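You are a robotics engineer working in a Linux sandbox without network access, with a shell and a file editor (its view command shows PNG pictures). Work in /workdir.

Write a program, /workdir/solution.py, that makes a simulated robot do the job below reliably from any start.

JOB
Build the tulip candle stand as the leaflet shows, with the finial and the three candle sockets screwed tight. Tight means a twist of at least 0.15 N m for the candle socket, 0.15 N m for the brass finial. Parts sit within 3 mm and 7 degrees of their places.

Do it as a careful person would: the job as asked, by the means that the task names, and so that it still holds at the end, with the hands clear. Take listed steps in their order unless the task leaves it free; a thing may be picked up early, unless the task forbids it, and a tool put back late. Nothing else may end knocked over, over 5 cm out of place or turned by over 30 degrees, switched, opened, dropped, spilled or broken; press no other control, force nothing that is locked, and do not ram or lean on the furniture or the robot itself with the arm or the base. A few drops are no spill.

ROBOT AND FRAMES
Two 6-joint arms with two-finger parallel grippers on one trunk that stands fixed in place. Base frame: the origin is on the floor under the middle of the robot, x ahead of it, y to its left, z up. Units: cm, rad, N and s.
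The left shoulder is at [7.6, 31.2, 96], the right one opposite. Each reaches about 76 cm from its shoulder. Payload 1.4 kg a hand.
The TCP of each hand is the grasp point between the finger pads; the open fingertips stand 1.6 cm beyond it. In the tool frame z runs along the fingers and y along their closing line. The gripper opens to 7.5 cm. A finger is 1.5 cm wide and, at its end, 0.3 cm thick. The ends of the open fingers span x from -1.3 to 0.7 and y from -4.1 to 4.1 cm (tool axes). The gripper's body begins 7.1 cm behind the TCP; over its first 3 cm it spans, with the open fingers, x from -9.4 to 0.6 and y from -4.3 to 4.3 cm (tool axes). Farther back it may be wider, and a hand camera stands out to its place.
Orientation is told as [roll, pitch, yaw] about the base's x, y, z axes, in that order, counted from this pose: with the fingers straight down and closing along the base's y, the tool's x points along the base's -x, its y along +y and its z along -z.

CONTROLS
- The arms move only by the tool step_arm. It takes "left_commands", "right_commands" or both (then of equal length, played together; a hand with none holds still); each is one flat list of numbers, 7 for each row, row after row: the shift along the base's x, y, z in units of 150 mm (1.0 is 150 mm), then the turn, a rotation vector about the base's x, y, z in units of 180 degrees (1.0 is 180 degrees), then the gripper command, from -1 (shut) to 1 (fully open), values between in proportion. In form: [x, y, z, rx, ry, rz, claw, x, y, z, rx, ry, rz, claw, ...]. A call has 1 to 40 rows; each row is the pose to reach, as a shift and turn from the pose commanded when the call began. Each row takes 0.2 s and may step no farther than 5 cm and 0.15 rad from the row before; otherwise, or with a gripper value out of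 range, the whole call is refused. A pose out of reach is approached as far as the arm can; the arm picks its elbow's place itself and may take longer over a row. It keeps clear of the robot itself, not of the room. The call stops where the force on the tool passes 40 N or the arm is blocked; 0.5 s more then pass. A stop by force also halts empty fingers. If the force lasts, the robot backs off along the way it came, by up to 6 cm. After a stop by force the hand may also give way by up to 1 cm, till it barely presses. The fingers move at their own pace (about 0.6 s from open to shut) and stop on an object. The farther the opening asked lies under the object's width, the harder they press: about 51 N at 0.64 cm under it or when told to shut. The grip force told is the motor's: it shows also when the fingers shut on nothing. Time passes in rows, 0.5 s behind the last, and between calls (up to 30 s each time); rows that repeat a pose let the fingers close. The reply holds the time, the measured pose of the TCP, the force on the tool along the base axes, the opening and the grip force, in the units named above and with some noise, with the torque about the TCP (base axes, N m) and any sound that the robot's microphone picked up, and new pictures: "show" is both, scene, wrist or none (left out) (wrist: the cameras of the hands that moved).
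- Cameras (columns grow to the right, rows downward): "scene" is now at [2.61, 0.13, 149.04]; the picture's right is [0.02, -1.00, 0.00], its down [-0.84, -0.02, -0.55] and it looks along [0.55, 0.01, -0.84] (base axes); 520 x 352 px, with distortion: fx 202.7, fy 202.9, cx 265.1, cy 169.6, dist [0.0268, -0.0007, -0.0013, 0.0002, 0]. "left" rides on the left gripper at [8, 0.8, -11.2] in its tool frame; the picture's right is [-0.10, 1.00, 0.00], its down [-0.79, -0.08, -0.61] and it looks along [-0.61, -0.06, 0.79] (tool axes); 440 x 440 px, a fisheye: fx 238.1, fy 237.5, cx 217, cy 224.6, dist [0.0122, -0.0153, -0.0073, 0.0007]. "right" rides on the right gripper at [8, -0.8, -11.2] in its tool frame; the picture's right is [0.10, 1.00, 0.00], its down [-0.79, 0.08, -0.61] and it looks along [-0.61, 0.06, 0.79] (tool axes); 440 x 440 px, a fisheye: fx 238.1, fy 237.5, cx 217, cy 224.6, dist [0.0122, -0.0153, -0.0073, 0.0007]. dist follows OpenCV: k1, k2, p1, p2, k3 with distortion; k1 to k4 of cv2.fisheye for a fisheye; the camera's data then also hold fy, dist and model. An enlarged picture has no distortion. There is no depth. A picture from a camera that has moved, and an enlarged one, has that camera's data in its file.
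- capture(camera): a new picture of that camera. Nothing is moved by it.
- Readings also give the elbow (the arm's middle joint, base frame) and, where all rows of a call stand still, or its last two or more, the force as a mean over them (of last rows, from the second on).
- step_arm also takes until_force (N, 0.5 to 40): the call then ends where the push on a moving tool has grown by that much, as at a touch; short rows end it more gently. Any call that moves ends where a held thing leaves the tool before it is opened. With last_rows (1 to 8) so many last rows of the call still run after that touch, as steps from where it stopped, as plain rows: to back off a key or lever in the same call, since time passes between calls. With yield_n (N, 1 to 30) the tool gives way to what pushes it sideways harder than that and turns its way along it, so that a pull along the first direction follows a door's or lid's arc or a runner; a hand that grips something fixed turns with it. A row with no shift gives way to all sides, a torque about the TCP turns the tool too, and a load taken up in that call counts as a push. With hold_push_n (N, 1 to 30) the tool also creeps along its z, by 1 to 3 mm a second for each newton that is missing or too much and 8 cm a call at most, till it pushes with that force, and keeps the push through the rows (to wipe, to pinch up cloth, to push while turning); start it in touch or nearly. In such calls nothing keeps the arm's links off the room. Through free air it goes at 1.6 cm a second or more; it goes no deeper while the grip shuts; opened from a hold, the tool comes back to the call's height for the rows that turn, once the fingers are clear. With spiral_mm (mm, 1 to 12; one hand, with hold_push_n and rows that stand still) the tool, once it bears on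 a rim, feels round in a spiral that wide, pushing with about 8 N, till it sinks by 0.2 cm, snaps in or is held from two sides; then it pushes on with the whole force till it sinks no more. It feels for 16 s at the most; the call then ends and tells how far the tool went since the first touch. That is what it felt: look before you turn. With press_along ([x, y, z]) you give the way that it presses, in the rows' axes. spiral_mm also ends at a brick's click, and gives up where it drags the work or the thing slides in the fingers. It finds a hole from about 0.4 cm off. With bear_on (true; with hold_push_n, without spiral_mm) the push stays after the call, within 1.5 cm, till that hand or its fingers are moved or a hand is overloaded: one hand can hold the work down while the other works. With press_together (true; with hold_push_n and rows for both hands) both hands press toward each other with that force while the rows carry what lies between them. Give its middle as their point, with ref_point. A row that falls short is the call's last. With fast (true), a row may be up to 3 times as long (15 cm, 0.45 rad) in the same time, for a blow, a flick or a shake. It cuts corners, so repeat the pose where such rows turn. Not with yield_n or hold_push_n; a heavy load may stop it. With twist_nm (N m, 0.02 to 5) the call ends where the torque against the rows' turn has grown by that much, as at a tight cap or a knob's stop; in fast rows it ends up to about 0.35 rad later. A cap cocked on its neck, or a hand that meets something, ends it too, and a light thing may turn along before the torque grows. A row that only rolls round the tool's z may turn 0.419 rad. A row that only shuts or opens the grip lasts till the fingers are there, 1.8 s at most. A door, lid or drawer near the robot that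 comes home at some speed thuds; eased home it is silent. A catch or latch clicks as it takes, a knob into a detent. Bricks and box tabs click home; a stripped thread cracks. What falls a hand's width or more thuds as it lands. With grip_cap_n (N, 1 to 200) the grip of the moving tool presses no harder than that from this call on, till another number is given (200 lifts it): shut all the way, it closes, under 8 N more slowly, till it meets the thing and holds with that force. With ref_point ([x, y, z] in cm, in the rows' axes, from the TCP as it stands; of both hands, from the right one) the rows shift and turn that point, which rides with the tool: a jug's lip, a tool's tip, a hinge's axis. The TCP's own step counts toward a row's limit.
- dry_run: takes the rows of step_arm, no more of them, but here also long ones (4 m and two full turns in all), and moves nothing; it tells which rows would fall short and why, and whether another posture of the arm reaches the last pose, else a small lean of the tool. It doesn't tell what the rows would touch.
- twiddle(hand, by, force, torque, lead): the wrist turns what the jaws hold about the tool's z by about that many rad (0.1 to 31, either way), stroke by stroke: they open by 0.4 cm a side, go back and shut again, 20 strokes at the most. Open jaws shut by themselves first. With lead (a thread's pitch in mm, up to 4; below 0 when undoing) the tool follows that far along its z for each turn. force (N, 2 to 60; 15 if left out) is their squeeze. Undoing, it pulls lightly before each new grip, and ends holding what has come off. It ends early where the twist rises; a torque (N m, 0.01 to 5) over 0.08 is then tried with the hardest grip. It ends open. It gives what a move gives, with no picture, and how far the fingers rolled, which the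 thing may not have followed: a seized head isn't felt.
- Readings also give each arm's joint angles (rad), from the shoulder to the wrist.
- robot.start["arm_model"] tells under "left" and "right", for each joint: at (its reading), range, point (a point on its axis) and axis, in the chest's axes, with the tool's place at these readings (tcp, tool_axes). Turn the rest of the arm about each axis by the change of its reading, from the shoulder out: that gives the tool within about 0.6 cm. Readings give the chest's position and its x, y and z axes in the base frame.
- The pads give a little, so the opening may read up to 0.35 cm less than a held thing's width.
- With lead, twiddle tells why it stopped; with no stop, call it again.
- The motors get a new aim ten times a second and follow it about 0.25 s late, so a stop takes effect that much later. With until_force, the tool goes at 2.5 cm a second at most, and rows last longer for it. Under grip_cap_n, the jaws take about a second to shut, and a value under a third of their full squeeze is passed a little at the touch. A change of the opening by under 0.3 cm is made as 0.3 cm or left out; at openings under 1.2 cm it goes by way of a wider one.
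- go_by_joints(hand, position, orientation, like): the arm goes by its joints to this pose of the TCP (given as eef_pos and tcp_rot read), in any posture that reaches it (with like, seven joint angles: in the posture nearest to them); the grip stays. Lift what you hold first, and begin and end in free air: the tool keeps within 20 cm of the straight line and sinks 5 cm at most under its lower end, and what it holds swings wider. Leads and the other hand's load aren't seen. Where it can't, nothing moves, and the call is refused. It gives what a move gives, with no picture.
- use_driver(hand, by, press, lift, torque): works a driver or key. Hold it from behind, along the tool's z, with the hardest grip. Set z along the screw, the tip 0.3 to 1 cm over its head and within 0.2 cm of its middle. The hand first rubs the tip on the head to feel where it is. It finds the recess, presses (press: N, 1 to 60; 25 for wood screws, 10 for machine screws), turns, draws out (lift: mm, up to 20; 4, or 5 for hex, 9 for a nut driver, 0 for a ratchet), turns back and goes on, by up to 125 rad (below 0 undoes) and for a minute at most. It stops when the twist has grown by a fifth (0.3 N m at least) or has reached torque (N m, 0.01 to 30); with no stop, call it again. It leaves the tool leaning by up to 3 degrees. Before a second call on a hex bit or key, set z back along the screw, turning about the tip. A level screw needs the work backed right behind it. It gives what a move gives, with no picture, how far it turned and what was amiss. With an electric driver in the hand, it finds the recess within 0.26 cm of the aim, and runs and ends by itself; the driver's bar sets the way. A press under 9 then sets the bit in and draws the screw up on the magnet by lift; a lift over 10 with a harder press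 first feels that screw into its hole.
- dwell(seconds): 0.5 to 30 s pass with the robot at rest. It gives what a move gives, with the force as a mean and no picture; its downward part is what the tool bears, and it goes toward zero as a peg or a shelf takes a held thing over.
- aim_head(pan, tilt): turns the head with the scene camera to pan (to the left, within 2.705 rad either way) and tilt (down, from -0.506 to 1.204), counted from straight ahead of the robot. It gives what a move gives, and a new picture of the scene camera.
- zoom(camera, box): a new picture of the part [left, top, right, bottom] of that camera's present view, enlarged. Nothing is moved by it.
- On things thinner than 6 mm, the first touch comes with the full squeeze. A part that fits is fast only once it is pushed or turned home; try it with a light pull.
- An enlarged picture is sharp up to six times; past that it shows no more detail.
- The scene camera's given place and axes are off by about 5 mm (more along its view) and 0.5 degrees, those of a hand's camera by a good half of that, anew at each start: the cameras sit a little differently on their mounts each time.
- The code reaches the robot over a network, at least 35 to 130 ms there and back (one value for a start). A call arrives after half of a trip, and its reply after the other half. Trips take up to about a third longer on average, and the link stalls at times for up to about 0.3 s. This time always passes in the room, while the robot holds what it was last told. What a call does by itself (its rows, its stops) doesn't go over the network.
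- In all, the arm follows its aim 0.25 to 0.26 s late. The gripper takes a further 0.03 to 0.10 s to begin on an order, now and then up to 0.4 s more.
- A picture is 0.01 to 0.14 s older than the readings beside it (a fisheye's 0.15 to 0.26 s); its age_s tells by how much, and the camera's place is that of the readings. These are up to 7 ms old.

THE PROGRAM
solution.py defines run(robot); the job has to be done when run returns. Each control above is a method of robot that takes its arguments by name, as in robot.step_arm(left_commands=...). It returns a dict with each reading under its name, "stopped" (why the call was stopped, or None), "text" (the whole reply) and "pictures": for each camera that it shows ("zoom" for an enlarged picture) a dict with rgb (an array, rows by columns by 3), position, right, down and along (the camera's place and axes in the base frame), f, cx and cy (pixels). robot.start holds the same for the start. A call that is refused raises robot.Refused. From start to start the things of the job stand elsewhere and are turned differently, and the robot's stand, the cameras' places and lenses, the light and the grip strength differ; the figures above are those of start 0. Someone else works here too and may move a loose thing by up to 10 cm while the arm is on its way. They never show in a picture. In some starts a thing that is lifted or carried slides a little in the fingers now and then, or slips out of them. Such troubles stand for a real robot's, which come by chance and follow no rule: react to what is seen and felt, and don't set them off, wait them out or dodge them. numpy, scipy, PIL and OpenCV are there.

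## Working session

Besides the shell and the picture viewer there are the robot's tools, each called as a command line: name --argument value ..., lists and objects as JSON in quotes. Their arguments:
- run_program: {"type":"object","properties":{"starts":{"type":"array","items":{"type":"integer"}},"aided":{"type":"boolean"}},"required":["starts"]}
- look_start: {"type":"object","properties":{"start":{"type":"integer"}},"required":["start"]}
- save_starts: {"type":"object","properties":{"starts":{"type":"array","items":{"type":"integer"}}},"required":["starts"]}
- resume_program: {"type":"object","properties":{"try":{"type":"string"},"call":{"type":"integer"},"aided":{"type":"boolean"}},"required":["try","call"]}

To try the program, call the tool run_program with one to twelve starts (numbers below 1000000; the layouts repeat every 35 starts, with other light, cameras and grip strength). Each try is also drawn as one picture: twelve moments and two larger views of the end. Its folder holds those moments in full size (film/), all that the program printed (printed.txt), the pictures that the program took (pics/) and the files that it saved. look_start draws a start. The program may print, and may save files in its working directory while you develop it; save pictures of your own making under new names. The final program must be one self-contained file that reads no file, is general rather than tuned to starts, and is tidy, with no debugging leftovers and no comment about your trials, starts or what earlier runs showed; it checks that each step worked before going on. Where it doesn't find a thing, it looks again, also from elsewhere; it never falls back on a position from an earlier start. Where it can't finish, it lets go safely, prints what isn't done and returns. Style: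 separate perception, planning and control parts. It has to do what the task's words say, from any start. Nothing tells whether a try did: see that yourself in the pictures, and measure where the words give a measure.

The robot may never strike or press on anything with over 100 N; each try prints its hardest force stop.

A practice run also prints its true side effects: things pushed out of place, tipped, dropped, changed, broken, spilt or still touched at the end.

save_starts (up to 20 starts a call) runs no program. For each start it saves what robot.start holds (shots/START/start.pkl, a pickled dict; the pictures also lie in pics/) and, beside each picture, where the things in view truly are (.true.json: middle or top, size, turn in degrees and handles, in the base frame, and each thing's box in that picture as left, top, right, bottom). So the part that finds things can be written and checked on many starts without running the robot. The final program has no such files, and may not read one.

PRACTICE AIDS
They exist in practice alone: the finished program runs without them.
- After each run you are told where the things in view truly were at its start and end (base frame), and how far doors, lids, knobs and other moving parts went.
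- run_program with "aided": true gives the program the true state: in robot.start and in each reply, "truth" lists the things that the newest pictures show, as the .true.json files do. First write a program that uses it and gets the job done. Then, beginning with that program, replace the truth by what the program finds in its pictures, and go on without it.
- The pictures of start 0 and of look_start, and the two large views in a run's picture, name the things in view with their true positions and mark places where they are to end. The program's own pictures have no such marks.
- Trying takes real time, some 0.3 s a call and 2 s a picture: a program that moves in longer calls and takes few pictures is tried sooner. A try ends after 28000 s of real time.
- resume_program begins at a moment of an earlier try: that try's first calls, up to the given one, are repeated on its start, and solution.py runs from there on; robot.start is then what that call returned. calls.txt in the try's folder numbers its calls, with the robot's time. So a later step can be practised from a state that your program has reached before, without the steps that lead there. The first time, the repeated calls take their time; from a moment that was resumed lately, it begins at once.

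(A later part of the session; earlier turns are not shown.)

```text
    inspect miss [-0.2  0.1 32.8  0.7 -0.4  0. ] sd [0.1 0.1 0.1]
    align [-0.2  0.1 32.8  0.7 -0.4  0. ]
    align [ 0.1  0.1 15.6  0.4 -0.4  0. ]
  #160 lower: right 0.49/70,0.55/89 d0.0; glass 0.64/140,0.64/128 d1.1; foot 0.00/2,0.00/0 d1.6; branch 0.70/56,0.00/0 d1.4; pan 0.62/251,0.59/223 d1.4
    inspect miss [ 0.9  1.8 -0.8 -0.3  0.2  0. ] sd [0.2 0.1 0.1]
  #161 check_seated: right 0.68/23,0.50/22 d0.0; foot 0.63/259,0.00/0 d1.1; glass 0.69/360,0.63/362 d2.7; branch 0.73/67,0.00/0 d0.9; pan 0.66/234,0.64/223 d0.8
    inspect miss [ 0.9  2.  -0.4  0.2  0.1  0. ] sd [0.2 0.2 0.1]
== checkpoint glass3 at call 847
STEP glass3 clock 1991 [33.1 -8.7 88.2]
    choose_fetch right at [ 52.7 -36.6  74.4] tilt 30 az -10
  #162 pick>approach: right 0.78/106 d0.0; glass 0.69/445 d2.2
  #163 pick>approach: right 0.78/162 d0.0; glass 0.70/442 d1.0
    clasp w 5.51 sq 15
  #164 pick: right 0.74/112 d0.0; glass 0.74/438 d1.5
  #165 line_up: right 0.49/40,0.00/0 d0.0; glass 0.64/155,0.82/237 d1.0; foot 0.60/305,0.00/0 d4.8; branch 0.50/17,0.00/0 d4.4; pan 0.64/306,0.55/227 d4.8
    inspect miss [ 2.4  1.4 92.1  0.8  0.3  0. ] sd [0.2 0.3 0.1]
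  #166 line_up>poise: right 0.48/40,0.13/16 d0.0; glass 0.70/153,0.72/142 d0.1; foot 0.62/250,0.00/0 d0.8; branch 0.38/17,0.00/0 d0.8; pan 0.57/300,0.53/226 d0.6
    inspect miss [ 3.5  1.2 78.6 -0.  -0.8  0. ] sd [0.2 0.3 0.1]
    align [ 0.5  0.4 81.6 -0.3 -0.   0. ]
    align [-0.1  0.  63.7 -0.4  0.2  0. ]
  #167 lower: right 0.47/74,0.22/42 d0.0; glass 0.67/173,0.60/160 d0.1; foot 0.66/214,0.51/8 d0.5; branch 0.00/0,0.66/76 d0.4; pan 0.59/254,0.48/271 d0.3
    inspect miss [ 1.5 -0.1 30.3 -0.3 -0.3  0. ] sd [0.1 0.1 0.1]
    align [ 0.5  0.1 29.8 -0.1 -0.3  0. ]
    align [-0.4  0.1 16.7  0.1 -0.4  0. ]
  #168 lower: right 0.45/68,0.22/54 d0.0; glass 0.64/145,0.66/129 d0.3; foot 0.65/185,0.00/0 d1.6; branch 0.00/0,0.64/85 d1.4; pan 0.62/246,0.49/245 d1.2
    inspect miss [-1.   0.2 -0.5 -0.1 -0.   0. ] sd [0.1 0.1 0.1]
  #169 check_seated: right 0.76/30,0.38/19 d0.0; foot 0.62/240,0.65/309 d1.8; glass 0.67/362,0.62/220 d2.1; branch 0.00/0,0.66/129 d1.6; pan 0.65/228,0.52/246 d1.4
    inspect miss [-1.1 -0.1 -0.4 -0.9  0.4  0. ] sd [0.1 0.2 0.1]
The candle stand is built.
clock 2090.9

start 5: the program ran to its end; ended at 626 s after 338 calls; force stops 0; side effects: laleh arm2 is still touched; picture: runs/017_start5/film.png
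truly, at the start (base frame, cm): candle stand foot middle [48.7, 2.6, 81.9], turned -69.0 degrees; wax pan middle [36.7, -24.8, 75.1], turned -93.0 degrees; short candle middle [38.3, 28.2, 77.7], turned -81.0 degrees; red tulip glass middle [36.3, -34.0, 79.1], turned -93.0 degrees; brass branch middle [53.9, 39.8, 77.0], turned -81.0 degrees; brass branch middle [45.4, 38.5, 77.0], turned -81.0 degrees; wax pan middle [45.3, -25.2, 75.1], turned -93.0 degrees; short candle middle [46.8, 29.5, 77.7], turned -81.0 degrees; red tulip glass middle [53.5, -34.9, 79.1], turned -93.0 degrees; red tulip glass middle [44.9, -34.5, 79.1], turned -93.0 degrees; wax pan middle [53.9, -25.6, 75.1], turned -93.0 degrees; short candle middle [55.3, 30.8, 77.7], turned -81.0 degrees; brass branch middle [36.9, 37.2, 77.0], turned -81.0 degrees; locking disc middle [50.8, 23.5, 75.1], turned -81.0 degrees; candle socket middle [37.1, -17.1, 75.9], turned -93.0 degrees; candle socket middle [45.7, -17.5, 75.9], turned -93.0 degrees
truly, at the end (base frame, cm): candle stand foot middle [37.3, -2.2, 81.9], turned -110.0 degrees; wax pan middle [36.7, -24.8, 75.1], turned -93.0 degrees; short candle middle [38.3, 28.2, 77.7], turned -81.0 degrees; red tulip glass middle [36.3, -34.0, 79.1], turned -93.0 degrees; brass branch middle [23.4, 45.2, 105.3], turned -97.0 degrees; brass branch middle [33.1, -5.5, 86.9], turned -141.0 degrees; wax pan middle [45.3, -25.2, 75.1], turned -93.0 degrees; short candle middle [46.8, 29.5, 77.7], turned -81.0 degrees; red tulip glass middle [53.5, -34.9, 79.1], turned -93.0 degrees; red tulip glass middle [44.9, -34.5, 79.1], turned -93.0 degrees; wax pan middle [53.9, -25.6, 75.1], turned -93.0 degrees; short candle middle [55.3, 30.8, 77.7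], turned -81.0 degrees; brass branch middle [42.1, -4.0, 86.9], turned -20.0 degrees; locking disc middle [50.8, 23.5, 75.1], turned -81.0 degrees; candle socket middle [37.1, -17.1, 75.9], turned -93.0 degrees; candle socket middle [45.7, -17.5, 75.9], turned -93.0 degrees
 d2.2; branch 0.00/0,0.47/142 d1.6; branch 0.65/98,0.45/45 d1.6
    align [-1.3 -0.1 23.3  0.7 -0.2  0.7]
    align [-0.1 -0.5 17.6  0.5 -0.5  0.4]
    align [ 0.4 -0.7 10.7  0.2 -0.5  0.2]
  #77 lower: left 0.46/61,0.27/62 d0.0; branch 0.38/74,0.22/117 d4.2; foot 0.60/239,0.50/393 d1.9; branch 0.00/0,0.41/135 d1.6; branch 0.64/64,0.48/41 d1.6
    inspect miss [-1.5 -1.6 -2.3  4.7  2.   3.6] sd [0.2 0.2 0.2]
  #78 lower retry: left 0.47/63,0.31/62 d0.0; branch 0.38/51,0.48/177 d25.5; foot 0.59/243,0.52/414 d2.0; branch 0.00/0,0.41/135 d1.6; branch 0.63/64,0.47/41 d1.7
  #79 lower>poise: left 0.55/62,0.20/55 d0.0; branch 0.31/33,0.42/185 d1.8; foot 0.66/218,0.50/376 d1.5; branch 0.00/0,0.43/141 d1.2; branch 0.62/82,0.49/41 d1.2
    inspect miss [-4.4  3.1 19.8  6.2  7.3  0.4] sd [0.4 0.2 0.2]
  #80 lower>poise retry: left 0.55/64,0.19/55 d0.0; branch 0.56/30,0.43/184 d3.0; foot 0.66/218,0.50/373 d1.5; branch 0.00/0,0.44/141 d1.2; branch 0.62/82,0.49/41 d1.3
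    align [-2.1  5.5 18.8  5.8  7.1 -0.1]
  #81 lower: left 0.59/54,0.26/56 d0.0; branch 0.63/21,0.47/177 d2.9; foot 0.63/261,0.51/372 d2.7; branch 0.00/0,0.46/98 d2.3; branch 0.54/33,0.40/30 d2.5
    inspect miss [-2.1  4.7 19.8 28.6 33.9 15.1] sd [0.8 0.3 0.2]
  #82 lower retry: left 0.59/54,0.26/56 d0.0; branch 0.63/21,0.47/177 d2.9; foot 0.63/261,0.51/372 d2.7; branch 0.00/0,0.46/98 d2.3; branch 0.54/33,0.40/30 d2.5
Trouble: the left arm does not reach
Trouble: there is no free place for the branch
  #83 survey: foot 0.60/507 d0.9; branch 0.58/243 d0.9; branch 0.62/236 d0.9
  #84 survey: glass 0.00/0,0.00/0,0.74/443 d1.2; glass 0.00/0,0.00/0,0.73/446 d0.7; glass 0.00/0,0.00/0,0.73/450 d0.7; pan 0.67/231,0.00/0,0.68/373 d0.8; pan 0.68/278,0.00/0,0.67/372 d1.8
    survey lost [] foot [37.2 -2.  74. ]
Trouble: the left arm does not reach
Trouble: there is no free place for the branch
  #85 survey: foot 0.60/509 d0.1; branch 0.59/242 d0.1; branch 0.63/236 d0.1
  #86 survey: glass 0.00/0,0.00/0,0.74/443 d1.2; glass 0.00/0,0.00/0,0.73/446 d0.7; glass 0.00/0,0.00/0,0.73/450 d0.7; pan 0.68/231,0.00/0,0.67/373 d0.8; pan 0.68/278,0.00/0,0.67/372 d0.6
    survey lost [] foot [37.2 -2.  74. ]
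Trouble: the left arm does not reach
Giving up: no attempt worked
Trouble: there is no free place for the branch
Trouble: there is no free place for the branch
Trouble: there is no free place for the branch
Not done: 1 x branch, 1 x locking disc, 1 x finial, 3 x wax pan, 3 x candle socket, 3 x candle, 3 x glass
clock 625.7

start 6: the program ran to its end; ended at 2177 s after 963 calls; force stops 0; side effects: none; picture: runs/017_start6/film.png
truly, at the start (base frame, cm): candle stand foot middle [52.5, 16.7, 81.9], turned -70.0 degrees; wax pan middle [40.9, -15.9, 75.1], turned -89.0 degrees; short candle middle [41.5, 40.9, 77.7], turned -94.0 degrees; red tulip glass middle [41.0, -25.2, 79.1], turned -89.0 degrees; brass branch middle [59.3, 48.8, 77.0], turned -94.0 degrees; brass branch middle [50.7, 49.4, 77.0], turned -94.0 degrees; wax pan middle [49.5, -15.7, 75.1], turned -89.0 degrees; short candle middle [50.1, 40.3, 77.7], turned -94.0 degrees; red tulip glass middle [58.2, -24.9, 79.1], turned -89.0 degrees; red tulip glass middle [49.6, -25.0, 79.1], turned -89.0 degrees; wax pan middle [58.1, -15.6, 75.1], turned -89.0 degrees; short candle middle [58.7, 39.8, 77.7], turned -94.0 degrees; brass branch middle [42.1, 49.9, 77.0], turned -94.0 degrees; locking disc middle [52.7, 33.6, 75.1], turned -94.0 degrees; candle socket middle [40.8, -8.2, 75.9], turned -89.0 degrees; candle socket middle [49.4, -8.0, 75.9], turned -89.0 degrees
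truly, at the end (base frame, cm): candle stand foot middle [42.5, 6.5, 81.9], turned -104.0 degrees; wax pan middle [50.5, 4.2, 88.6], turned -45.0 degrees; short candle middle [50.4, 4.2, 92.7], turned -145.0 degrees; red tulip glass middle [40.1, 14.7, 92.8], turned -50.0 degrees; brass branch middle [40.9, 11.6, 86.9], turned 106.0 degrees; brass branch middle [38.7, 2.8, 86.9], turned -135.0 degrees; wax pan middle [40.0, 14.6, 88.6], turned -38.0 degrees; short candle middle [36.4, 0.7, 92.7], turned -143.0 degrees; red tulip glass middle [36.4, 0.7, 92.8], turned -49.0 degrees; red tulip glass middle [50.5, 4.3, 92.8], turned -58.0 degrees; wax pan middle [36.5, 0.7, 88.6], turned -63.0 degrees; short candle middle [40.1, 14.6, 92.7], turned -123.0 degrees; brass branch middle [47.4, 5.2, 86.9], turned -16.0 degrees; locking disc middle [42.4, 6.5, 88.1], turned -175.0 degrees; candle socket middle [50.4, 4.3, 89.6], turned -110.0 degrees; candle socket middle [40.0, 14.6, 89.6], turned -66.0 degrees
.3  0. ] sd [0.2 0.3 0.1]
    align [ 0.5  0.1 83.6  0.1  0.2  0. ]
    align [ 0.4 -0.4 65.7  0.3  0.1  0. ]
  #166 lower: right 0.56/72,0.60/60 d0.0; glass 0.73/157,0.71/165 d0.3; foot 0.73/11,0.00/0 d1.4; branch 0.67/80,0.00/1 d1.4; pan 0.65/275,0.55/245 d1.4
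    inspect miss [ 0.3 -3.  33.7  0.5 -0.1  0. ] sd [0.1 0.2 0.1]
    align [-0.9 -0.6 29.4  0.4  0.5  0. ]
    align [-0.5  0.2 20.8  0.6  0.2  0. ]
  #167 lower: right 0.53/77,0.61/94 d0.0; glass 0.70/130,0.64/145 d1.8; branch 0.68/53,0.00/1 d1.3; pan 0.59/243,0.56/221 d1.3
    inspect miss [ 0.6  0.8  0.  -0.4  0.7  0. ] sd [0.1 0.2 0.1]
  #168 check_seated: right 0.72/30,0.72/13 d0.0; foot 0.64/239,0.00/0 d1.9; glass 0.68/407,0.66/390 d2.0; branch 0.64/79,0.00/1 d1.8; pan 0.61/243,0.61/223 d1.8
    inspect miss [-0.2  1.  -0.  -0.6 -0.1  0. ] sd [0.2 0.2 0.1]
== checkpoint glass3 at call 920
STEP glass3 clock 2079 [36.6  0.1 88.2]
    choose_fetch right at [ 58.4 -25.5  74.4] tilt 30 az 0
  #169 pick>approach: right 0.80/105 d0.0; glass 0.69/441 d6.3
  #170 pick>approach: right 0.84/164 d0.0; glass 0.67/440 d1.2
    clasp w 5.55 sq 15
  #171 pick: right 0.74/118 d0.0; glass 0.70/438 d0.5
  #172 line_up: right 0.54/45,0.00/0 d0.0; glass 0.71/155,0.58/235 d0.7; foot 0.64/291,0.00/0 d4.0; pan 0.63/305,0.54/225 d3.3; socket 0.63/129,0.60/108 d3.3
    inspect miss [ 3.3 -2.3 93.7  0.1 -0.   0. ] sd [0.2 0.3 0.2]
  #173 line_up>poise: right 0.53/44,0.39/11 d0.0; glass 0.73/155,0.70/251 d0.2; foot 0.63/300,0.00/0 d0.9; pan 0.60/303,0.52/225 d0.7; socket 0.65/129,0.65/108 d0.7
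    inspect miss [ 0.7  1.1 84.9  0.3 -0.2  0. ] sd [0.2 0.3 0.1]
    align [-0.8 -0.5 83.1 -0.1 -0.1  0. ]
    align [-0.5 -0.7 65.3 -0.1 -0.1  0. ]
  #174 lower: right 0.56/79,0.59/39 d0.0; glass 0.67/175,0.66/155 d0.0; foot 0.63/202,0.00/0 d1.2; branch 0.00/0,0.49/47 d1.3; pan 0.55/261,0.55/272 d1.3
    inspect miss [ 0.8 -1.4 33.1 -0.2 -0.2  0. ] sd [0.1 0.2 0.1]
    align [-0.2 -0.  32.5  0.3  0.   0. ]
    align [-0.2 -0.6 20.5  0.3  0.   0. ]
  #175 lower: right 0.47/73,0.42/54 d0.0; glass 0.63/144,0.68/125 d0.3; foot 0.62/175,0.00/0 d1.4; branch 0.00/0,0.61/57 d1.3; pan 0.63/243,0.55/244 d1.2
    inspect miss [ 0.4 -0.3 -0.5  0.3  0.1  0. ] sd [0.1 0.1 0.1]
  #176 check_seated: right 0.62/23,0.24/8 d0.0; foot 0.59/212,0.74/228 d1.9; glass 0.62/365,0.71/222 d0.7; branch 0.00/0,0.66/130 d1.7; pan 0.66/226,0.56/244 d1.5
    inspect miss [ 0.3 -0.5 -0.5 -0.2  0.3  0. ] sd [0.1 0.2 0.1]
The candle stand is built.
clock 2177.5

start 9: the program ran to its end; ended at 2246 s after 1008 calls; force stops 0; side effects: none; picture: runs/017_start9/film.png
truly, at the start (base frame, cm): candle stand foot middle [49.0, 7.1, 81.9], turned -70.0 degrees; wax pan middle [37.1, -28.1, 75.1], turned -87.0 degrees; short candle middle [37.7, 29.4, 77.7], turned -91.0 degrees; red tulip glass middle [37.6, -37.3, 79.1], turned -87.0 degrees; brass branch middle [55.1, 38.1, 77.0], turned -91.0 degrees; brass branch middle [46.5, 38.2, 77.0], turned -91.0 degrees; wax pan middle [45.7, -27.6, 75.1], turned -87.0 degrees; short candle middle [46.3, 29.2, 77.7], turned -91.0 degrees; red tulip glass middle [54.8, -36.4, 79.1], turned -87.0 degrees; red tulip glass middle [46.2, -36.9, 79.1], turned -87.0 degrees; wax pan middle [54.3, -27.1, 75.1], turned -87.0 degrees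; short candle middle [54.9, 29.0, 77.7], turned -91.0 degrees; brass branch middle [37.9, 38.4, 77.0], turned -91.0 degrees; locking disc middle [49.1, 22.6, 75.1], turned -91.0 degrees; candle socket middle [36.7, -20.4, 75.9], turned -87.0 degrees; candle socket middle [45.3, -19.9, 75.9], turned -87.0 degrees
truly, at the end (base frame, cm): candle stand foot middle [38.8, -3.5, 81.9], turned -103.0 degrees; wax pan middle [46.7, -5.7, 88.6], turned -60.0 degrees; short candle middle [46.7, -5.8, 92.8], turned -132.0 degrees; red tulip glass middle [46.6, -5.7, 92.8], turned -45.0 degrees; brass branch middle [37.0, 1.5, 86.9], turned 109.0 degrees; brass branch middle [34.9, -7.1, 86.9], turned -137.0 degrees; wax pan middle [36.0, 4.6, 88.6], turned -35.0 degrees; short candle middle [32.6, -9.2, 92.7], turned -152.0 degrees; red tulip glass middle [32.7, -9.1, 92.8], turned -37.0 degrees; red tulip glass middle [35.9, 4.6, 92.8], turned -25.0 degrees; wax pan middle [32.6, -9.2, 88.6], turned -50.0 degrees; short candle middle [36.0, 4.5, 92.7], turned -132.0 degrees; brass branch middle [43.7, -4.9, 86.9], turned -17.0 degrees; locking disc middle [38.7, -3.4, 88.1], turned -173.0 degrees; candle socket middle [46.7, -5.8, 89.7], turned -126.0 degrees; candle socket middle [36.0, 4.5, 89.6], turned -19.0 degrees
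align [-0.5  0.2 79.5  0.3  0.1  0. ]
    align [ 0.2  0.6 64.   0.4  0.2  0. ]
  #183 lower: right 0.56/77,0.45/39 d0.0; glass 0.68/166,0.61/156 d0.2; foot 0.60/34,0.63/193 d0.8; branch 0.73/68,0.55/74 d0.7; pan 0.56/265,0.51/267 d0.7
    inspect miss [ 0.   1.6 34.5  0.3  0.1  0. ] sd [0.1 0.2 0.1]
    align [ 0.5 -0.3 33.9 -0.1  0.3  0. ]
    align [-0.1 -0.7 19.2 -0.4  0.5  0. ]
  #184 lower: right 0.46/70,0.32/51 d0.0; glass 0.63/139,0.60/123 d0.9; foot 0.00/1,0.56/231 d1.7; branch 0.78/48,0.56/97 d1.6; pan 0.61/243,0.50/243 d1.6
    inspect miss [-0.4  0.2 -1.6  0.   0.8  0. ] sd [0.1 0.1 0.1]
  #185 check_seated: right 0.74/37,0.52/11 d0.0; foot 0.70/209,0.57/391 d1.2; branch 0.00/3,0.58/65 d1.1; branch 0.77/68,0.60/107 d1.2; disc 0.72/91,0.75/99 d1.1
    inspect miss [ 0.7  0.5 -0.8  0.4  0.1  0. ] sd [0.2 0.2 0.1]
== checkpoint glass3 at call 961
STEP glass3 clock 2138 [33.1 -9.5 88.2]
    choose_fetch right at [ 55.1 -37.   74.4] tilt 30 az -10
  #186 pick>approach: right 0.73/92 d0.0; glass 0.71/447 d4.1
  #187 pick>approach: right 0.74/165 d0.0; glass 0.69/442 d0.7
    clasp w 5.44 sq 15
  #188 pick: right 0.71/120 d0.0; glass 0.74/421 d0.4
  #189 line_up: right 0.57/38,0.00/0 d0.0; glass 0.74/146,0.65/232 d0.9; foot 0.63/295,0.00/0 d3.1; pan 0.61/301,0.55/229 d3.6; socket 0.65/134,0.51/105 d3.7
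    inspect miss [ 2.5 -1.1 93.4  0.5  0.4  0. ] sd [0.2 0.3 0.2]
  #190 line_up>poise: right 0.55/37,0.24/10 d0.0; glass 0.72/146,0.78/253 d0.1; foot 0.64/286,0.00/0 d1.8; pan 0.57/296,0.52/221 d1.3; socket 0.68/133,0.55/106 d1.3
    inspect miss [ 4.1  0.1 78.5  0.2 -1.4  0. ] sd [0.2 0.3 0.1]
    align [ 0.6 -0.5 83.4 -0.1 -0.1  0. ]
    align [-0.2 -0.4 64.2  0.   0.6  0. ]
  #191 lower: right 0.47/73,0.57/36 d0.0; glass 0.65/167,0.65/161 d0.0; foot 0.64/207,0.00/0 d0.5; branch 0.00/0,0.50/53 d0.5; pan 0.54/263,0.48/267 d0.4
    inspect miss [ 1.1 -0.4 31.1  0.1  0.3  0. ] sd [0.1 0.2 0.1]
    align [-0.6 -0.4 30.5  0.1  0.4  0. ]
    align [ 0.6 -0.2 18.8  0.1  0.3  0. ]
  #192 lower: right 0.40/69,0.54/48 d0.0; glass 0.59/137,0.67/125 d0.3; foot 0.60/174,0.00/0 d0.5; branch 0.00/0,0.53/70 d0.4; pan 0.60/247,0.53/243 d0.2
    inspect miss [-0.8 -0.1 -0.8  0.1  0.4  0. ] sd [0.1 0.1 0.1]
  #193 check_seated: right 0.64/34,0.36/13 d0.0; foot 0.58/217,0.67/249 d0.8; branch 0.00/0,0.60/133 d0.8; branch 0.49/51,0.00/0 d0.9; disc 0.00/0,0.69/73 d0.9
    inspect miss [-1.  -0.3 -0.6 -0.4  0.4  0. ] sd [0.1 0.2 0.1]
The candle stand is built.
clock 2245.9

start 10: the program ran to its end; ended at 550 s after 295 calls; force stops 0; side effects: laleh arm2 is still touched; picture: runs/017_start10/film.png
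truly, at the start (base frame, cm): candle stand foot middle [55.7, 9.7, 81.9], turned -66.0 degrees; wax pan middle [40.6, -22.9, 75.1], turned -90.0 degrees; short candle middle [41.8, 36.5, 77.7], turned -90.0 degrees; red tulip glass middle [40.5, -32.2, 79.1], turned -90.0 degrees; brass branch middle [59.0, 45.5, 77.0], turned -90.0 degrees; brass branch middle [50.4, 45.5, 77.0], turned -90.0 degrees; wax pan middle [49.2, -22.9, 75.1], turned -90.0 degrees; short candle middle [50.4, 36.4, 77.7], turned -90.0 degrees; red tulip glass middle [57.7, -32.3, 79.1], turned -90.0 degrees; red tulip glass middle [49.1, -32.2, 79.1], turned -90.0 degrees; wax pan middle [57.8, -23.0, 75.1], turned -90.0 degrees; short candle middle [59.0, 36.4, 77.7], turned -90.0 degrees; brass branch middle [41.8, 45.5, 77.0], turned -90.0 degrees; locking disc middle [53.3, 29.9, 75.1], turned -90.0 degrees; candle socket middle [40.7, -15.2, 75.9], turned -90.0 degrees; candle socket middle [49.3, -15.2, 75.9], turned -90.0 degrees
truly, at the end (base frame, cm): candle stand foot middle [43.9, -0.9, 81.9], turned -112.0 degrees; wax pan middle [40.6, -22.9, 75.1], turned -90.0 degrees; short candle middle [41.8, 36.5, 77.7], turned -90.0 degrees; red tulip glass middle [40.5, -32.2, 79.1], turned -90.0 degrees; brass branch middle [25.5, 43.5, 106.4], turned -133.0 degrees; brass branch middle [39.7, -4.1, 86.9], turned -141.0 degrees; wax pan middle [49.2, -22.9, 75.1], turned -90.0 degrees; short candle middle [50.4, 36.4, 77.7], turned -90.0 degrees; red tulip glass middle [57.7, -32.3, 79.1], turned -90.0 degrees; red tulip glass middle [49.1, -32.2, 79.1], turned -90.0 degrees; wax pan middle [57.8, -23.0, 75.1], turned -90.0 degrees; short candle middle [59.0, 36.4, 77.7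], turned -90.0 degrees; brass branch middle [48.7, -2.8, 86.9], turned -21.0 degrees; locking disc middle [53.3, 29.9, 75.1], turned -90.0 degrees; candle socket middle [40.7, -15.2, 75.9], turned -90.0 degrees; candle socket middle [49.3, -15.2, 75.9], turned -90.0 degrees
try: left 0.52/117,0.45/43 d0.0; branch 0.57/111,0.54/173 d24.2; foot 0.49/213,0.61/431 d1.9; branch 0.41/76,0.64/73 d1.5; branch 0.28/21,0.63/32 d1.5
  #61 lower>poise: left 0.53/113,0.29/62 d0.0; branch 0.54/100,0.60/175 d1.4; foot 0.54/187,0.62/377 d3.2; branch 0.60/71,0.64/86 d2.8; branch 0.10/13,0.62/38 d2.7
    inspect miss [-9.5 -6.2 29.1 -1.5  2.9 -0.3] sd [0.2 0.1 0.1]
  #62 lower>poise retry: left 0.53/113,0.29/62 d0.0; branch 0.54/100,0.60/175 d1.4; foot 0.54/187,0.62/377 d3.2; branch 0.60/71,0.64/86 d2.8; branch 0.10/13,0.62/38 d2.7
    align [ 2.9  2.3 15.2  0.1 -0.2 -0. ]
    align [ 4.4  1.5 -0.  -0.2 -0.9 -0.1]
    align [ 3.   3.1 -1.1 -0.1 -0.3 -0.1]
  #63 lower: left 0.62/89,0.23/69 d0.0; branch 0.54/57,0.20/136 d4.6; foot 0.60/144,0.63/417 d0.8; branch 0.00/0,0.60/66 d0.6; branch 0.00/0,0.68/28 d0.5
    inspect miss [ 3.   0.2  1.  -1.1  3.7 -1. ] sd [0.2 0.2 0.2]
  #64 lower retry: left 0.62/89,0.23/69 d0.0; branch 0.69/56,0.56/158 d19.8; foot 0.62/144,0.63/434 d0.8; branch 0.00/0,0.60/66 d0.6; branch 0.00/0,0.68/28 d0.5
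Trouble: the left arm does not reach
  #65 survey: foot 0.58/510 d3.1; branch 0.57/241 d3.0; branch 0.64/230 d3.3
  #66 survey: glass 0.00/0,0.00/0,0.74/444 d3.1; glass 0.00/0,0.00/0,0.72/448 d1.2; glass 0.00/0,0.00/0,0.72/416 d1.2; pan 0.21/10,0.00/0,0.71/372 d0.5; pan 0.59/99,0.00/0,0.68/372 d0.7
    survey lost [] foot [42.4 -1.2 74.1]
Trouble: the left arm does not reach
Trouble: there is no free place for the branch
  #67 survey: foot 0.58/510 d0.3; branch 0.57/241 d0.3; branch 0.64/230 d0.3
  #68 survey: glass 0.00/0,0.00/0,0.74/444 d3.1; glass 0.00/0,0.00/0,0.73/448 d1.2; glass 0.00/0,0.00/0,0.72/416 d1.1; pan 0.59/99,0.00/0,0.68/372 d0.7; pan 0.20/10,0.00/0,0.71/372 d0.5
    survey lost [] foot [42.4 -1.2 74.1]
Trouble: the left arm does not reach
Trouble: there is no free place for the branch
  #69 survey: foot 0.58/510 d0.2; branch 0.57/241 d0.2; branch 0.64/231 d0.2
  #70 survey: glass 0.00/0,0.00/0,0.74/444 d3.0; glass 0.00/0,0.00/0,0.73/448 d1.1; glass 0.00/0,0.00/0,0.73/415 d1.1; pan 0.60/99,0.00/0,0.68/372 d0.8; pan 0.20/10,0.00/0,0.71/372 d0.6
    survey lost [] foot [42.4 -1.2 74.1]
Trouble: the left arm does not reach
Giving up: no attempt worked
Trouble: there is no free place for the branch
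Trouble: there is no free place for the branch
Trouble: there is no free place for the branch
Not done: 1 x branch, 1 x locking disc, 1 x finial, 3 x wax pan, 3 x candle socket, 3 x candle, 3 x glass
clock 549.8

start 11: the program ran to its end; ended at 833 s after 431 calls; force stops 0; side effects: none; picture: runs/017_start11/film.png
truly, at the start (base frame, cm): candle stand foot middle [46.8, -2.4, 81.9], turned -121.0 degrees; wax pan middle [32.5, -33.0, 75.1], turned -86.0 degrees; short candle middle [32.4, 23.8, 77.7], turned -94.0 degrees; red tulip glass middle [33.1, -42.3, 79.1], turned -86.0 degrees; brass branch middle [50.2, 31.6, 77.0], turned -94.0 degrees; brass branch middle [41.6, 32.2, 77.0], turned -94.0 degrees; wax pan middle [41.1, -32.4, 75.1], turned -86.0 degrees; short candle middle [41.0, 23.2, 77.7], turned -94.0 degrees; red tulip glass middle [50.3, -41.2, 79.1], turned -86.0 degrees; red tulip glass middle [41.7, -41.7, 79.1], turned -86.0 degrees; wax pan middle [49.6, -31.9, 75.1], turned -86.0 degrees; short candle middle [49.5, 22.6, 77.7], turned -94.0 degrees; brass branch middle [33.1, 32.9, 77.0], turned -94.0 degrees; locking disc middle [43.5, 16.5, 75.1], turned -94.0 degrees; candle socket middle [32.0, -25.3, 75.9], turned -86.0 degrees; candle socket middle [40.6, -24.8, 75.9], turned -86.0 degrees
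truly, at the end (base frame, cm): candle stand foot middle [32.7, -3.8, 81.9], turned -128.0 degrees; wax pan middle [34.0, -33.4, 75.1], turned -83.0 degrees; short candle middle [32.4, 23.8, 77.7], turned -94.0 degrees; red tulip glass middle [33.1, -42.3, 79.1], turned -86.0 degrees; brass branch middle [33.4, 1.4, 86.9], turned 82.0 degrees; brass branch middle [27.8, -5.8, 86.9], turned -157.0 degrees; wax pan middle [41.1, -32.5, 75.1], turned -86.0 degrees; short candle middle [41.0, 23.2, 77.7], turned -94.0 degrees; red tulip glass middle [50.3, -41.2, 79.1], turned -86.0 degrees; red tulip glass middle [41.7, -41.7, 79.1], turned -86.0 degrees; wax pan middle [49.7, -31.9, 75.1], turned -86.0 degrees; short candle middle [49.5, 22.6, 77.7], turned -94.0 degrees; brass branch middle [36.8, -7.0, 86.9], turned -38.0 degrees; locking disc middle [43.5, 16.5, 75.1], turned -94.0 degrees; candle socket middle [32.0, -25.3, 75.9], turned -86.0 degrees; candle socket middle [40.6, -24.8, 75.9], turned -86.0 degrees
  0.   0.1  0. ]
Trouble: the locking disc does not go on its place
  #114 survey: foot 0.60/487 d1.2; branch 0.60/252 d1.0; branch 0.55/238 d1.2; branch 0.61/240 d1.3
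  #115 survey: glass 0.00/0,0.00/0,0.74/450 d0.4; glass 0.00/0,0.00/0,0.72/449 d0.5; glass 0.00/0,0.00/0,0.75/446 d1.6; pan 0.71/365,0.00/0,0.68/371 d1.2; pan 0.72/216,0.00/0,0.71/372 d0.6
    survey lost [] foot [33.  -3.6 73.9]
    choose_fetch right at [ 34.4 -33.5  74.5] tilt 30 az -10
  #116 pick>approach: right 0.76/149 d0.0; glass 0.75/135 d2.8; glass 0.81/92 d3.2; pan 0.57/363 d2.0; disc 0.31/185 d1.1
Trouble: the locking disc is not where it was
  #117 survey: foot 0.60/487 d0.4; branch 0.60/252 d0.4; branch 0.55/238 d0.4; branch 0.61/240 d0.4
  #118 survey: glass 0.00/0,0.00/0,0.74/449 d0.4; glass 0.00/0,0.00/0,0.75/446 d1.6; glass 0.00/0,0.00/0,0.72/449 d0.5; pan 0.71/365,0.00/0,0.69/371 d1.2; pan 0.72/216,0.00/0,0.71/372 d0.5
    survey lost [] foot [33.  -3.6 73.9]
    choose_fetch right at [ 34.4 -33.5  74.5] tilt 30 az -10
  #119 pick>approach: right 0.75/146 d0.0; glass 0.82/91 d3.3; glass 0.75/136 d2.7; pan 0.58/363 d2.1; disc 0.33/185 d1.1
  #120 pick>approach: right 0.70/107 d0.0; disc 0.33/185 d1.7
Trouble: the fingers missed the locking disc
  #121 survey: foot 0.61/487 d0.3; branch 0.61/252 d0.3; branch 0.56/238 d0.3; branch 0.62/240 d0.3
  #122 survey: glass 0.00/0,0.00/0,0.74/450 d0.3; glass 0.00/0,0.00/0,0.75/446 d1.5; glass 0.00/0,0.00/0,0.72/449 d0.4; pan 0.71/346,0.00/0,0.70/371 d1.3; pan 0.70/208,0.00/0,0.71/372 d0.5
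    survey lost [] foot [33.1 -3.6 73.9]
    choose_fetch right at [ 34.9 -33.5  74.5] tilt 30 az -10
  #123 pick>approach: right 0.74/149 d0.0; glass 0.77/91 d2.0; glass 0.77/141 d2.1; pan 0.55/363 d2.1; disc 0.30/184 d4.2
Trouble: the locking disc is not where it was
  #124 survey: foot 0.61/487 d0.3; branch 0.61/252 d0.3; branch 0.56/238 d0.3; branch 0.62/240 d0.3
  #125 survey: glass 0.00/0,0.00/0,0.74/450 d0.3; glass 0.00/0,0.00/0,0.75/446 d1.6; glass 0.00/0,0.00/0,0.72/449 d0.4; pan 0.71/346,0.00/0,0.70/371 d1.2; pan 0.71/208,0.00/0,0.71/372 d0.5
    survey lost [] foot [33.1 -3.6 73.9]
    choose_fetch right at [ 34.9 -33.5  74.5] tilt 30 az -10
  #126 pick>approach: right 0.75/149 d0.0; glass 0.77/89 d1.7; glass 0.79/139 d1.8; pan 0.56/363 d1.8; disc 0.28/184 d3.7
Trouble: the locking disc is not where it was
Giving up: no attempt worked
Not done: 1 x locking disc, 1 x finial, 3 x wax pan, 3 x candle socket, 3 x candle, 3 x glass
clock 832.5

start 12: the program ran to its end; ended at 2061 s after 860 calls; force stops 0; side effects: none; picture: runs/017_start12/film.png
truly, at the start (base frame, cm): candle stand foot middle [49.2, 2.2, 81.9], turned -69.0 degrees; wax pan middle [36.7, -25.9, 75.1], turned -93.0 degrees; short candle middle [37.5, 31.9, 77.7], turned -94.0 degrees; red tulip glass middle [36.2, -35.2, 79.1], turned -93.0 degrees; brass branch middle [55.4, 39.5, 77.0], turned -94.0 degrees; brass branch middle [46.8, 40.2, 77.0], turned -94.0 degrees; wax pan middle [45.3, -26.4, 75.1], turned -93.0 degrees; short candle middle [46.1, 31.2, 77.7], turned -94.0 degrees; red tulip glass middle [53.4, -36.2, 79.1], turned -93.0 degrees; red tulip glass middle [44.8, -35.7, 79.1], turned -93.0 degrees; wax pan middle [53.9, -26.9,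 75.1], turned -93.0 degrees; short candle middle [54.7, 30.5, 77.7], turned -94.0 degrees; brass branch middle [38.2, 40.9, 77.0], turned -94.0 degrees; locking disc middle [48.6, 24.5, 75.1], turned -94.0 degrees; candle socket middle [37.2, -18.2, 75.9], turned -93.0 degrees; candle socket middle [45.8, -18.7, 75.9], turned -93.0 degrees
truly, at the end (base frame, cm): candle stand foot middle [38.3, -2.1, 81.9], turned -111.0 degrees; wax pan middle [37.0, 6.3, 88.6], turned -44.0 degrees; short candle middle [45.8, -5.3, 92.7], turned -136.0 degrees; red tulip glass middle [37.1, 6.3, 92.8], turned -36.0 degrees; brass branch middle [37.4, 3.2, 86.9], turned 97.0 degrees; brass branch middle [34.2, -5.4, 86.9], turned -140.0 degrees; wax pan middle [45.9, -5.3, 88.6], turned -67.0 degrees; short candle middle [31.8, -7.4, 92.7], turned -144.0 degrees; red tulip glass middle [31.8, -7.3, 92.8], turned -44.0 degrees; red tulip glass middle [46.0, -5.3, 92.8], turned -52.0 degrees; wax pan middle [31.7, -7.4, 88.6], turned -55.0 degrees; short candle middle [37.1, 6.3, 92.7], turned -136.0 degrees; brass branch middle [43.0, -4.1, 86.9], turned -24.0 degrees; locking disc middle [38.2, -2.0, 88.1], turned 175.0 degrees; candle socket middle [37.1, 6.3, 89.6], turned -28.0 degrees; candle socket middle [45.9, -5.3, 89.6], turned -56.0 degrees
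gn [-0.4  0.6 82.3  0.5  0.2  0. ]
    align [-0.2  0.5 64.   0.4 -0.3  0. ]
  #159 lower: right 0.53/71,0.50/43 d0.0; glass 0.69/169,0.70/141 d0.2; foot 0.69/51,0.00/0 d0.9; branch 0.70/72,0.51/57 d0.7; pan 0.59/266,0.46/267 d0.6
    inspect miss [-0.7  0.  34.3  0.7 -0.2  0. ] sd [0.1 0.2 0.1]
    align [-0.7  0.  34.3  0.7 -0.2  0. ]
    align [-0.   0.1 17.1  0.3 -0.6  0. ]
  #160 lower: right 0.50/73,0.50/62 d0.0; glass 0.61/142,0.59/105 d1.4; foot 0.00/5,0.00/0 d0.7; branch 0.63/53,0.59/78 d0.6; pan 0.58/247,0.44/244 d0.8
    inspect miss [ 0.7  0.6 -0.5 -0.6  0.   0. ] sd [0.1 0.2 0.1]
  #161 check_seated: right 0.68/30,0.50/13 d0.0; foot 0.62/240,0.67/213 d0.6; glass 0.70/359,0.59/216 d1.8; branch 0.66/11,0.00/0 d0.5; branch 0.70/67,0.59/136 d0.5
    inspect miss [ 1.1  1.2 -0.4  0.6 -0.4  0. ] sd [0.1 0.2 0.1]
== checkpoint glass3 at call 821
STEP glass3 clock 1961 [32.4 -7.1 88.2]
    choose_fetch right at [ 54.4 -35.8  74.4] tilt 30 az -10
  #162 pick>approach: right 0.76/97 d0.0; glass 0.73/443 d1.4
  #163 pick>approach: right 0.79/165 d0.0; glass 0.69/437 d0.5
    clasp w 5.52 sq 15
  #164 pick: right 0.72/125 d0.0; glass 0.75/435 d0.2
  #165 line_up: right 0.53/46,0.00/0 d0.0; glass 0.72/150,0.59/229 d0.7; foot 0.62/306,0.00/0 d2.8; pan 0.65/304,0.49/249 d2.5; socket 0.61/135,0.46/107 d2.5
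    inspect miss [ 1.  -0.3 97.5  0.2  0.5  0. ] sd [0.2 0.3 0.2]
  #166 line_up>poise: right 0.54/48,0.23/11 d0.0; glass 0.71/149,0.63/250 d0.1; foot 0.64/294,0.00/0 d0.2; pan 0.60/300,0.47/226 d0.2; socket 0.65/133,0.51/107 d0.2
    inspect miss [ 1.4  0.5 84.2  0.1 -0.3  0. ] sd [0.2 0.3 0.1]
    align [-0.2  0.1 82.2 -0.  -0.1  0. ]
    align [-0.1  0.5 65.  -0.   0.   0. ]
  #167 lower: right 0.55/81,0.40/41 d0.0; glass 0.64/171,0.63/157 d0.0; foot 0.63/207,0.00/0 d0.9; branch 0.00/0,0.49/54 d0.8; pan 0.54/262,0.51/270 d0.6
    inspect miss [ 1.4  0.9 30.9 -0.1 -0.4  0. ] sd [0.1 0.2 0.1]
    align [-0.6  0.  30.1 -0.2 -0.1  0. ]
    align [-0.4  0.1 18.8 -0.1 -0.3  0. ]
  #168 lower: right 0.49/77,0.51/54 d0.0; glass 0.60/141,0.64/124 d0.7; foot 0.62/166,0.00/0 d0.8; branch 0.00/0,0.58/75 d0.7; pan 0.60/247,0.52/244 d0.5
    inspect miss [-1.   0.2 -0.6 -0.3  0.3  0. ] sd [0.1 0.1 0.1]
  #169 check_seated: right 0.63/39,0.43/16 d0.0; foot 0.58/212,0.67/246 d0.5; glass 0.64/366,0.60/219 d1.4; branch 0.00/0,0.59/134 d0.4; branch 0.70/62,0.00/0 d0.5
    inspect miss [-0.9  0.  -0.9 -0.4  0.6  0. ] sd [0.2 0.2 0.1]
The candle stand is built.
clock 2060.8

start 13: the program ran to its end; ended at 2315 s after 1005 calls; force stops 0; side effects: none; picture: runs/017_start13/film.png
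truly, at the start (base frame, cm): candle stand foot middle [53.3, 14.5, 81.9], turned -74.0 degrees; wax pan middle [41.1, -15.4, 75.1], turned -88.0 degrees; short candle middle [42.3, 40.3, 77.7], turned -87.0 degrees; red tulip glass middle [41.4, -24.7, 79.1], turned -88.0 degrees; brass branch middle [58.9, 50.4, 77.0], turned -87.0 degrees; brass branch middle [50.4, 49.8, 77.0], turned -87.0 degrees; wax pan middle [49.7, -15.1, 75.1], turned -88.0 degrees; short candle middle [50.9, 40.8, 77.7], turned -87.0 degrees; red tulip glass middle [58.6, -24.1, 79.1], turned -88.0 degrees; red tulip glass middle [50.0, -24.4, 79.1], turned -88.0 degrees; wax pan middle [58.3, -14.8, 75.1], turned -88.0 degrees; short candle middle [59.5, 41.3, 77.7], turned -87.0 degrees; brass branch middle [41.8, 49.3, 77.0], turned -87.0 degrees; locking disc middle [54.3, 34.5, 75.1], turned -87.0 degrees; candle socket middle [40.9, -7.7, 75.9], turned -88.0 degrees; candle socket middle [49.5, -7.4, 75.9], turned -88.0 degrees
truly, at the end (base frame, cm): candle stand foot middle [42.2, 6.3, 81.9], turned -100.0 degrees; wax pan middle [50.2, 4.5, 88.6], turned -69.0 degrees; short candle middle [50.3, 4.4, 92.7], turned -138.0 degrees; red tulip glass middle [50.2, 4.5, 92.8], turned -57.0 degrees; brass branch middle [40.6, 11.4, 86.9], turned 106.0 degrees; brass branch middle [38.6, 2.4, 86.9], turned -132.0 degrees; wax pan middle [39.7, 14.5, 88.6], turned -60.0 degrees; short candle middle [36.6, 0.1, 92.7], turned -135.0 degrees; red tulip glass middle [36.5, 0.1, 92.8], turned -59.0 degrees; red tulip glass middle [39.8, 14.5, 92.8], turned -50.0 degrees; wax pan middle [36.6, 0.1, 88.6], turned -61.0 degrees; short candle middle [39.8, 14.4, 92.7], turned -119.0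 degrees; brass branch middle [47.2, 5.2, 86.9], turned -14.0 degrees; locking disc middle [42.2, 6.4, 88.1], turned -166.0 degrees; candle socket middle [50.3, 4.5, 89.6], turned -113.0 degrees; candle socket middle [39.7, 14.4, 89.6], turned -81.0 degrees
 align [-0.6  0.9 83.5 -0.4 -0.2  0. ]
    align [-0.8 -0.2 65.1 -0.3 -0.4  0. ]
  #183 lower: right 0.49/73,0.38/39 d0.0; glass 0.70/159,0.69/149 d0.2; foot 0.00/0,0.65/173 d1.1; branch 0.67/40,0.36/49 d1.2; pan 0.60/274,0.55/270 d1.3
    inspect miss [-2.1 -0.5 33.  -0.2 -0.5  0. ] sd [0.1 0.2 0.1]
    align [-0.2 -0.1 29.9  0.4 -0.5  0. ]
    align [ 0.1 -0.8 20.3  0.6 -0.4  0. ]
  #184 lower: right 0.44/79,0.33/53 d0.0; glass 0.68/130,0.63/116 d0.3; foot 0.00/0,0.60/186 d1.1; branch 0.60/35,0.35/68 d0.8; pan 0.59/246,0.56/244 d0.6
    inspect miss [ 0.6 -1.5 -0.2  0.5 -0.7  0. ] sd [0.1 0.1 0.1]
  #185 check_seated: right 0.00/5,0.62/12 d0.0; foot 0.72/227,0.62/358 d0.8; glass 0.70/340,0.68/214 d1.8; branch 0.66/79,0.43/76 d0.8; pan 0.59/247,0.61/243 d0.9
    inspect miss [ 1.  -1.4 -0.6 -0.3  0.   0. ] sd [0.2 0.2 0.1]
== checkpoint glass3 at call 961
STEP glass3 clock 2212 [36.4  0.3 88.4]
    choose_fetch right at [ 58.8 -23.8  74.6] tilt 30 az 10
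  #186 pick>approach: right 0.74/101 d0.0; glass 0.71/445 d5.2
  #187 pick>approach: right 0.74/163 d0.0; glass 0.69/440 d0.9
    clasp w 5.47 sq 15
  #188 pick: right 0.71/114 d0.0; glass 0.74/427 d1.0
  #189 line_up: right 0.53/35,0.00/0 d0.0; glass 0.68/150,0.58/222 d0.8; foot 0.64/305,0.00/0 d2.8; branch 0.89/7,0.00/0 d2.5; pan 0.64/304,0.57/233 d2.3
    inspect miss [ 2.4 -2.7 96.   0.1 -0.6  0. ] sd [0.2 0.3 0.2]
  #190 line_up>poise: right 0.52/35,0.00/0 d0.0; glass 0.70/151,0.55/241 d0.3; foot 0.63/295,0.00/0 d0.7; pan 0.61/301,0.55/222 d0.4; socket 0.65/133,0.61/105 d0.4
    inspect miss [ 0.7  1.2 83.6  0.6  0.4  0. ] sd [0.2 0.3 0.1]
    align [-0.2  0.3 83.6 -0.   0.5  0. ]
    align [ 0.   0.1 64.  -0.5  0.4  0. ]
  #191 lower: right 0.50/69,0.31/34 d0.0; glass 0.63/167,0.71/157 d0.0; foot 0.64/217,0.00/0 d0.5; branch 0.00/0,0.61/54 d0.4; pan 0.57/263,0.50/271 d0.4
    inspect miss [ 1.5  0.3 34.4 -0.5  0.4  0. ] sd [0.1 0.2 0.1]
    align [-0.8  0.1 34.2 -0.7  0.7  0. ]
    align [-0.3  0.2 18.8 -0.8  0.3  0. ]
  #192 lower: right 0.43/66,0.31/47 d0.0; glass 0.63/148,0.65/130 d0.1; foot 0.63/170,0.00/0 d0.9; branch 0.00/0,0.63/78 d0.8; pan 0.60/243,0.52/245 d0.7
    inspect miss [ 0.9 -0.  -0.2 -1.1  0.3  0. ] sd [0.1 0.1 0.1]
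  #193 check_seated: right 0.58/30,0.17/14 d0.0; foot 0.60/216,0.72/261 d0.6; branch 0.00/0,0.72/135 d0.7; glass 0.63/377,0.69/217 d0.8; pan 0.67/230,0.57/245 d0.6
    inspect miss [ 0.  -0.5 -0.5 -0.   0.2  0. ] sd [0.1 0.2 0.1]
The candle stand is built.
clock 2314.9

start 14: the program ran to its end; ended at 2412 s after 1043 calls; force stops 0; side effects: none; picture: runs/017_start14/film.png
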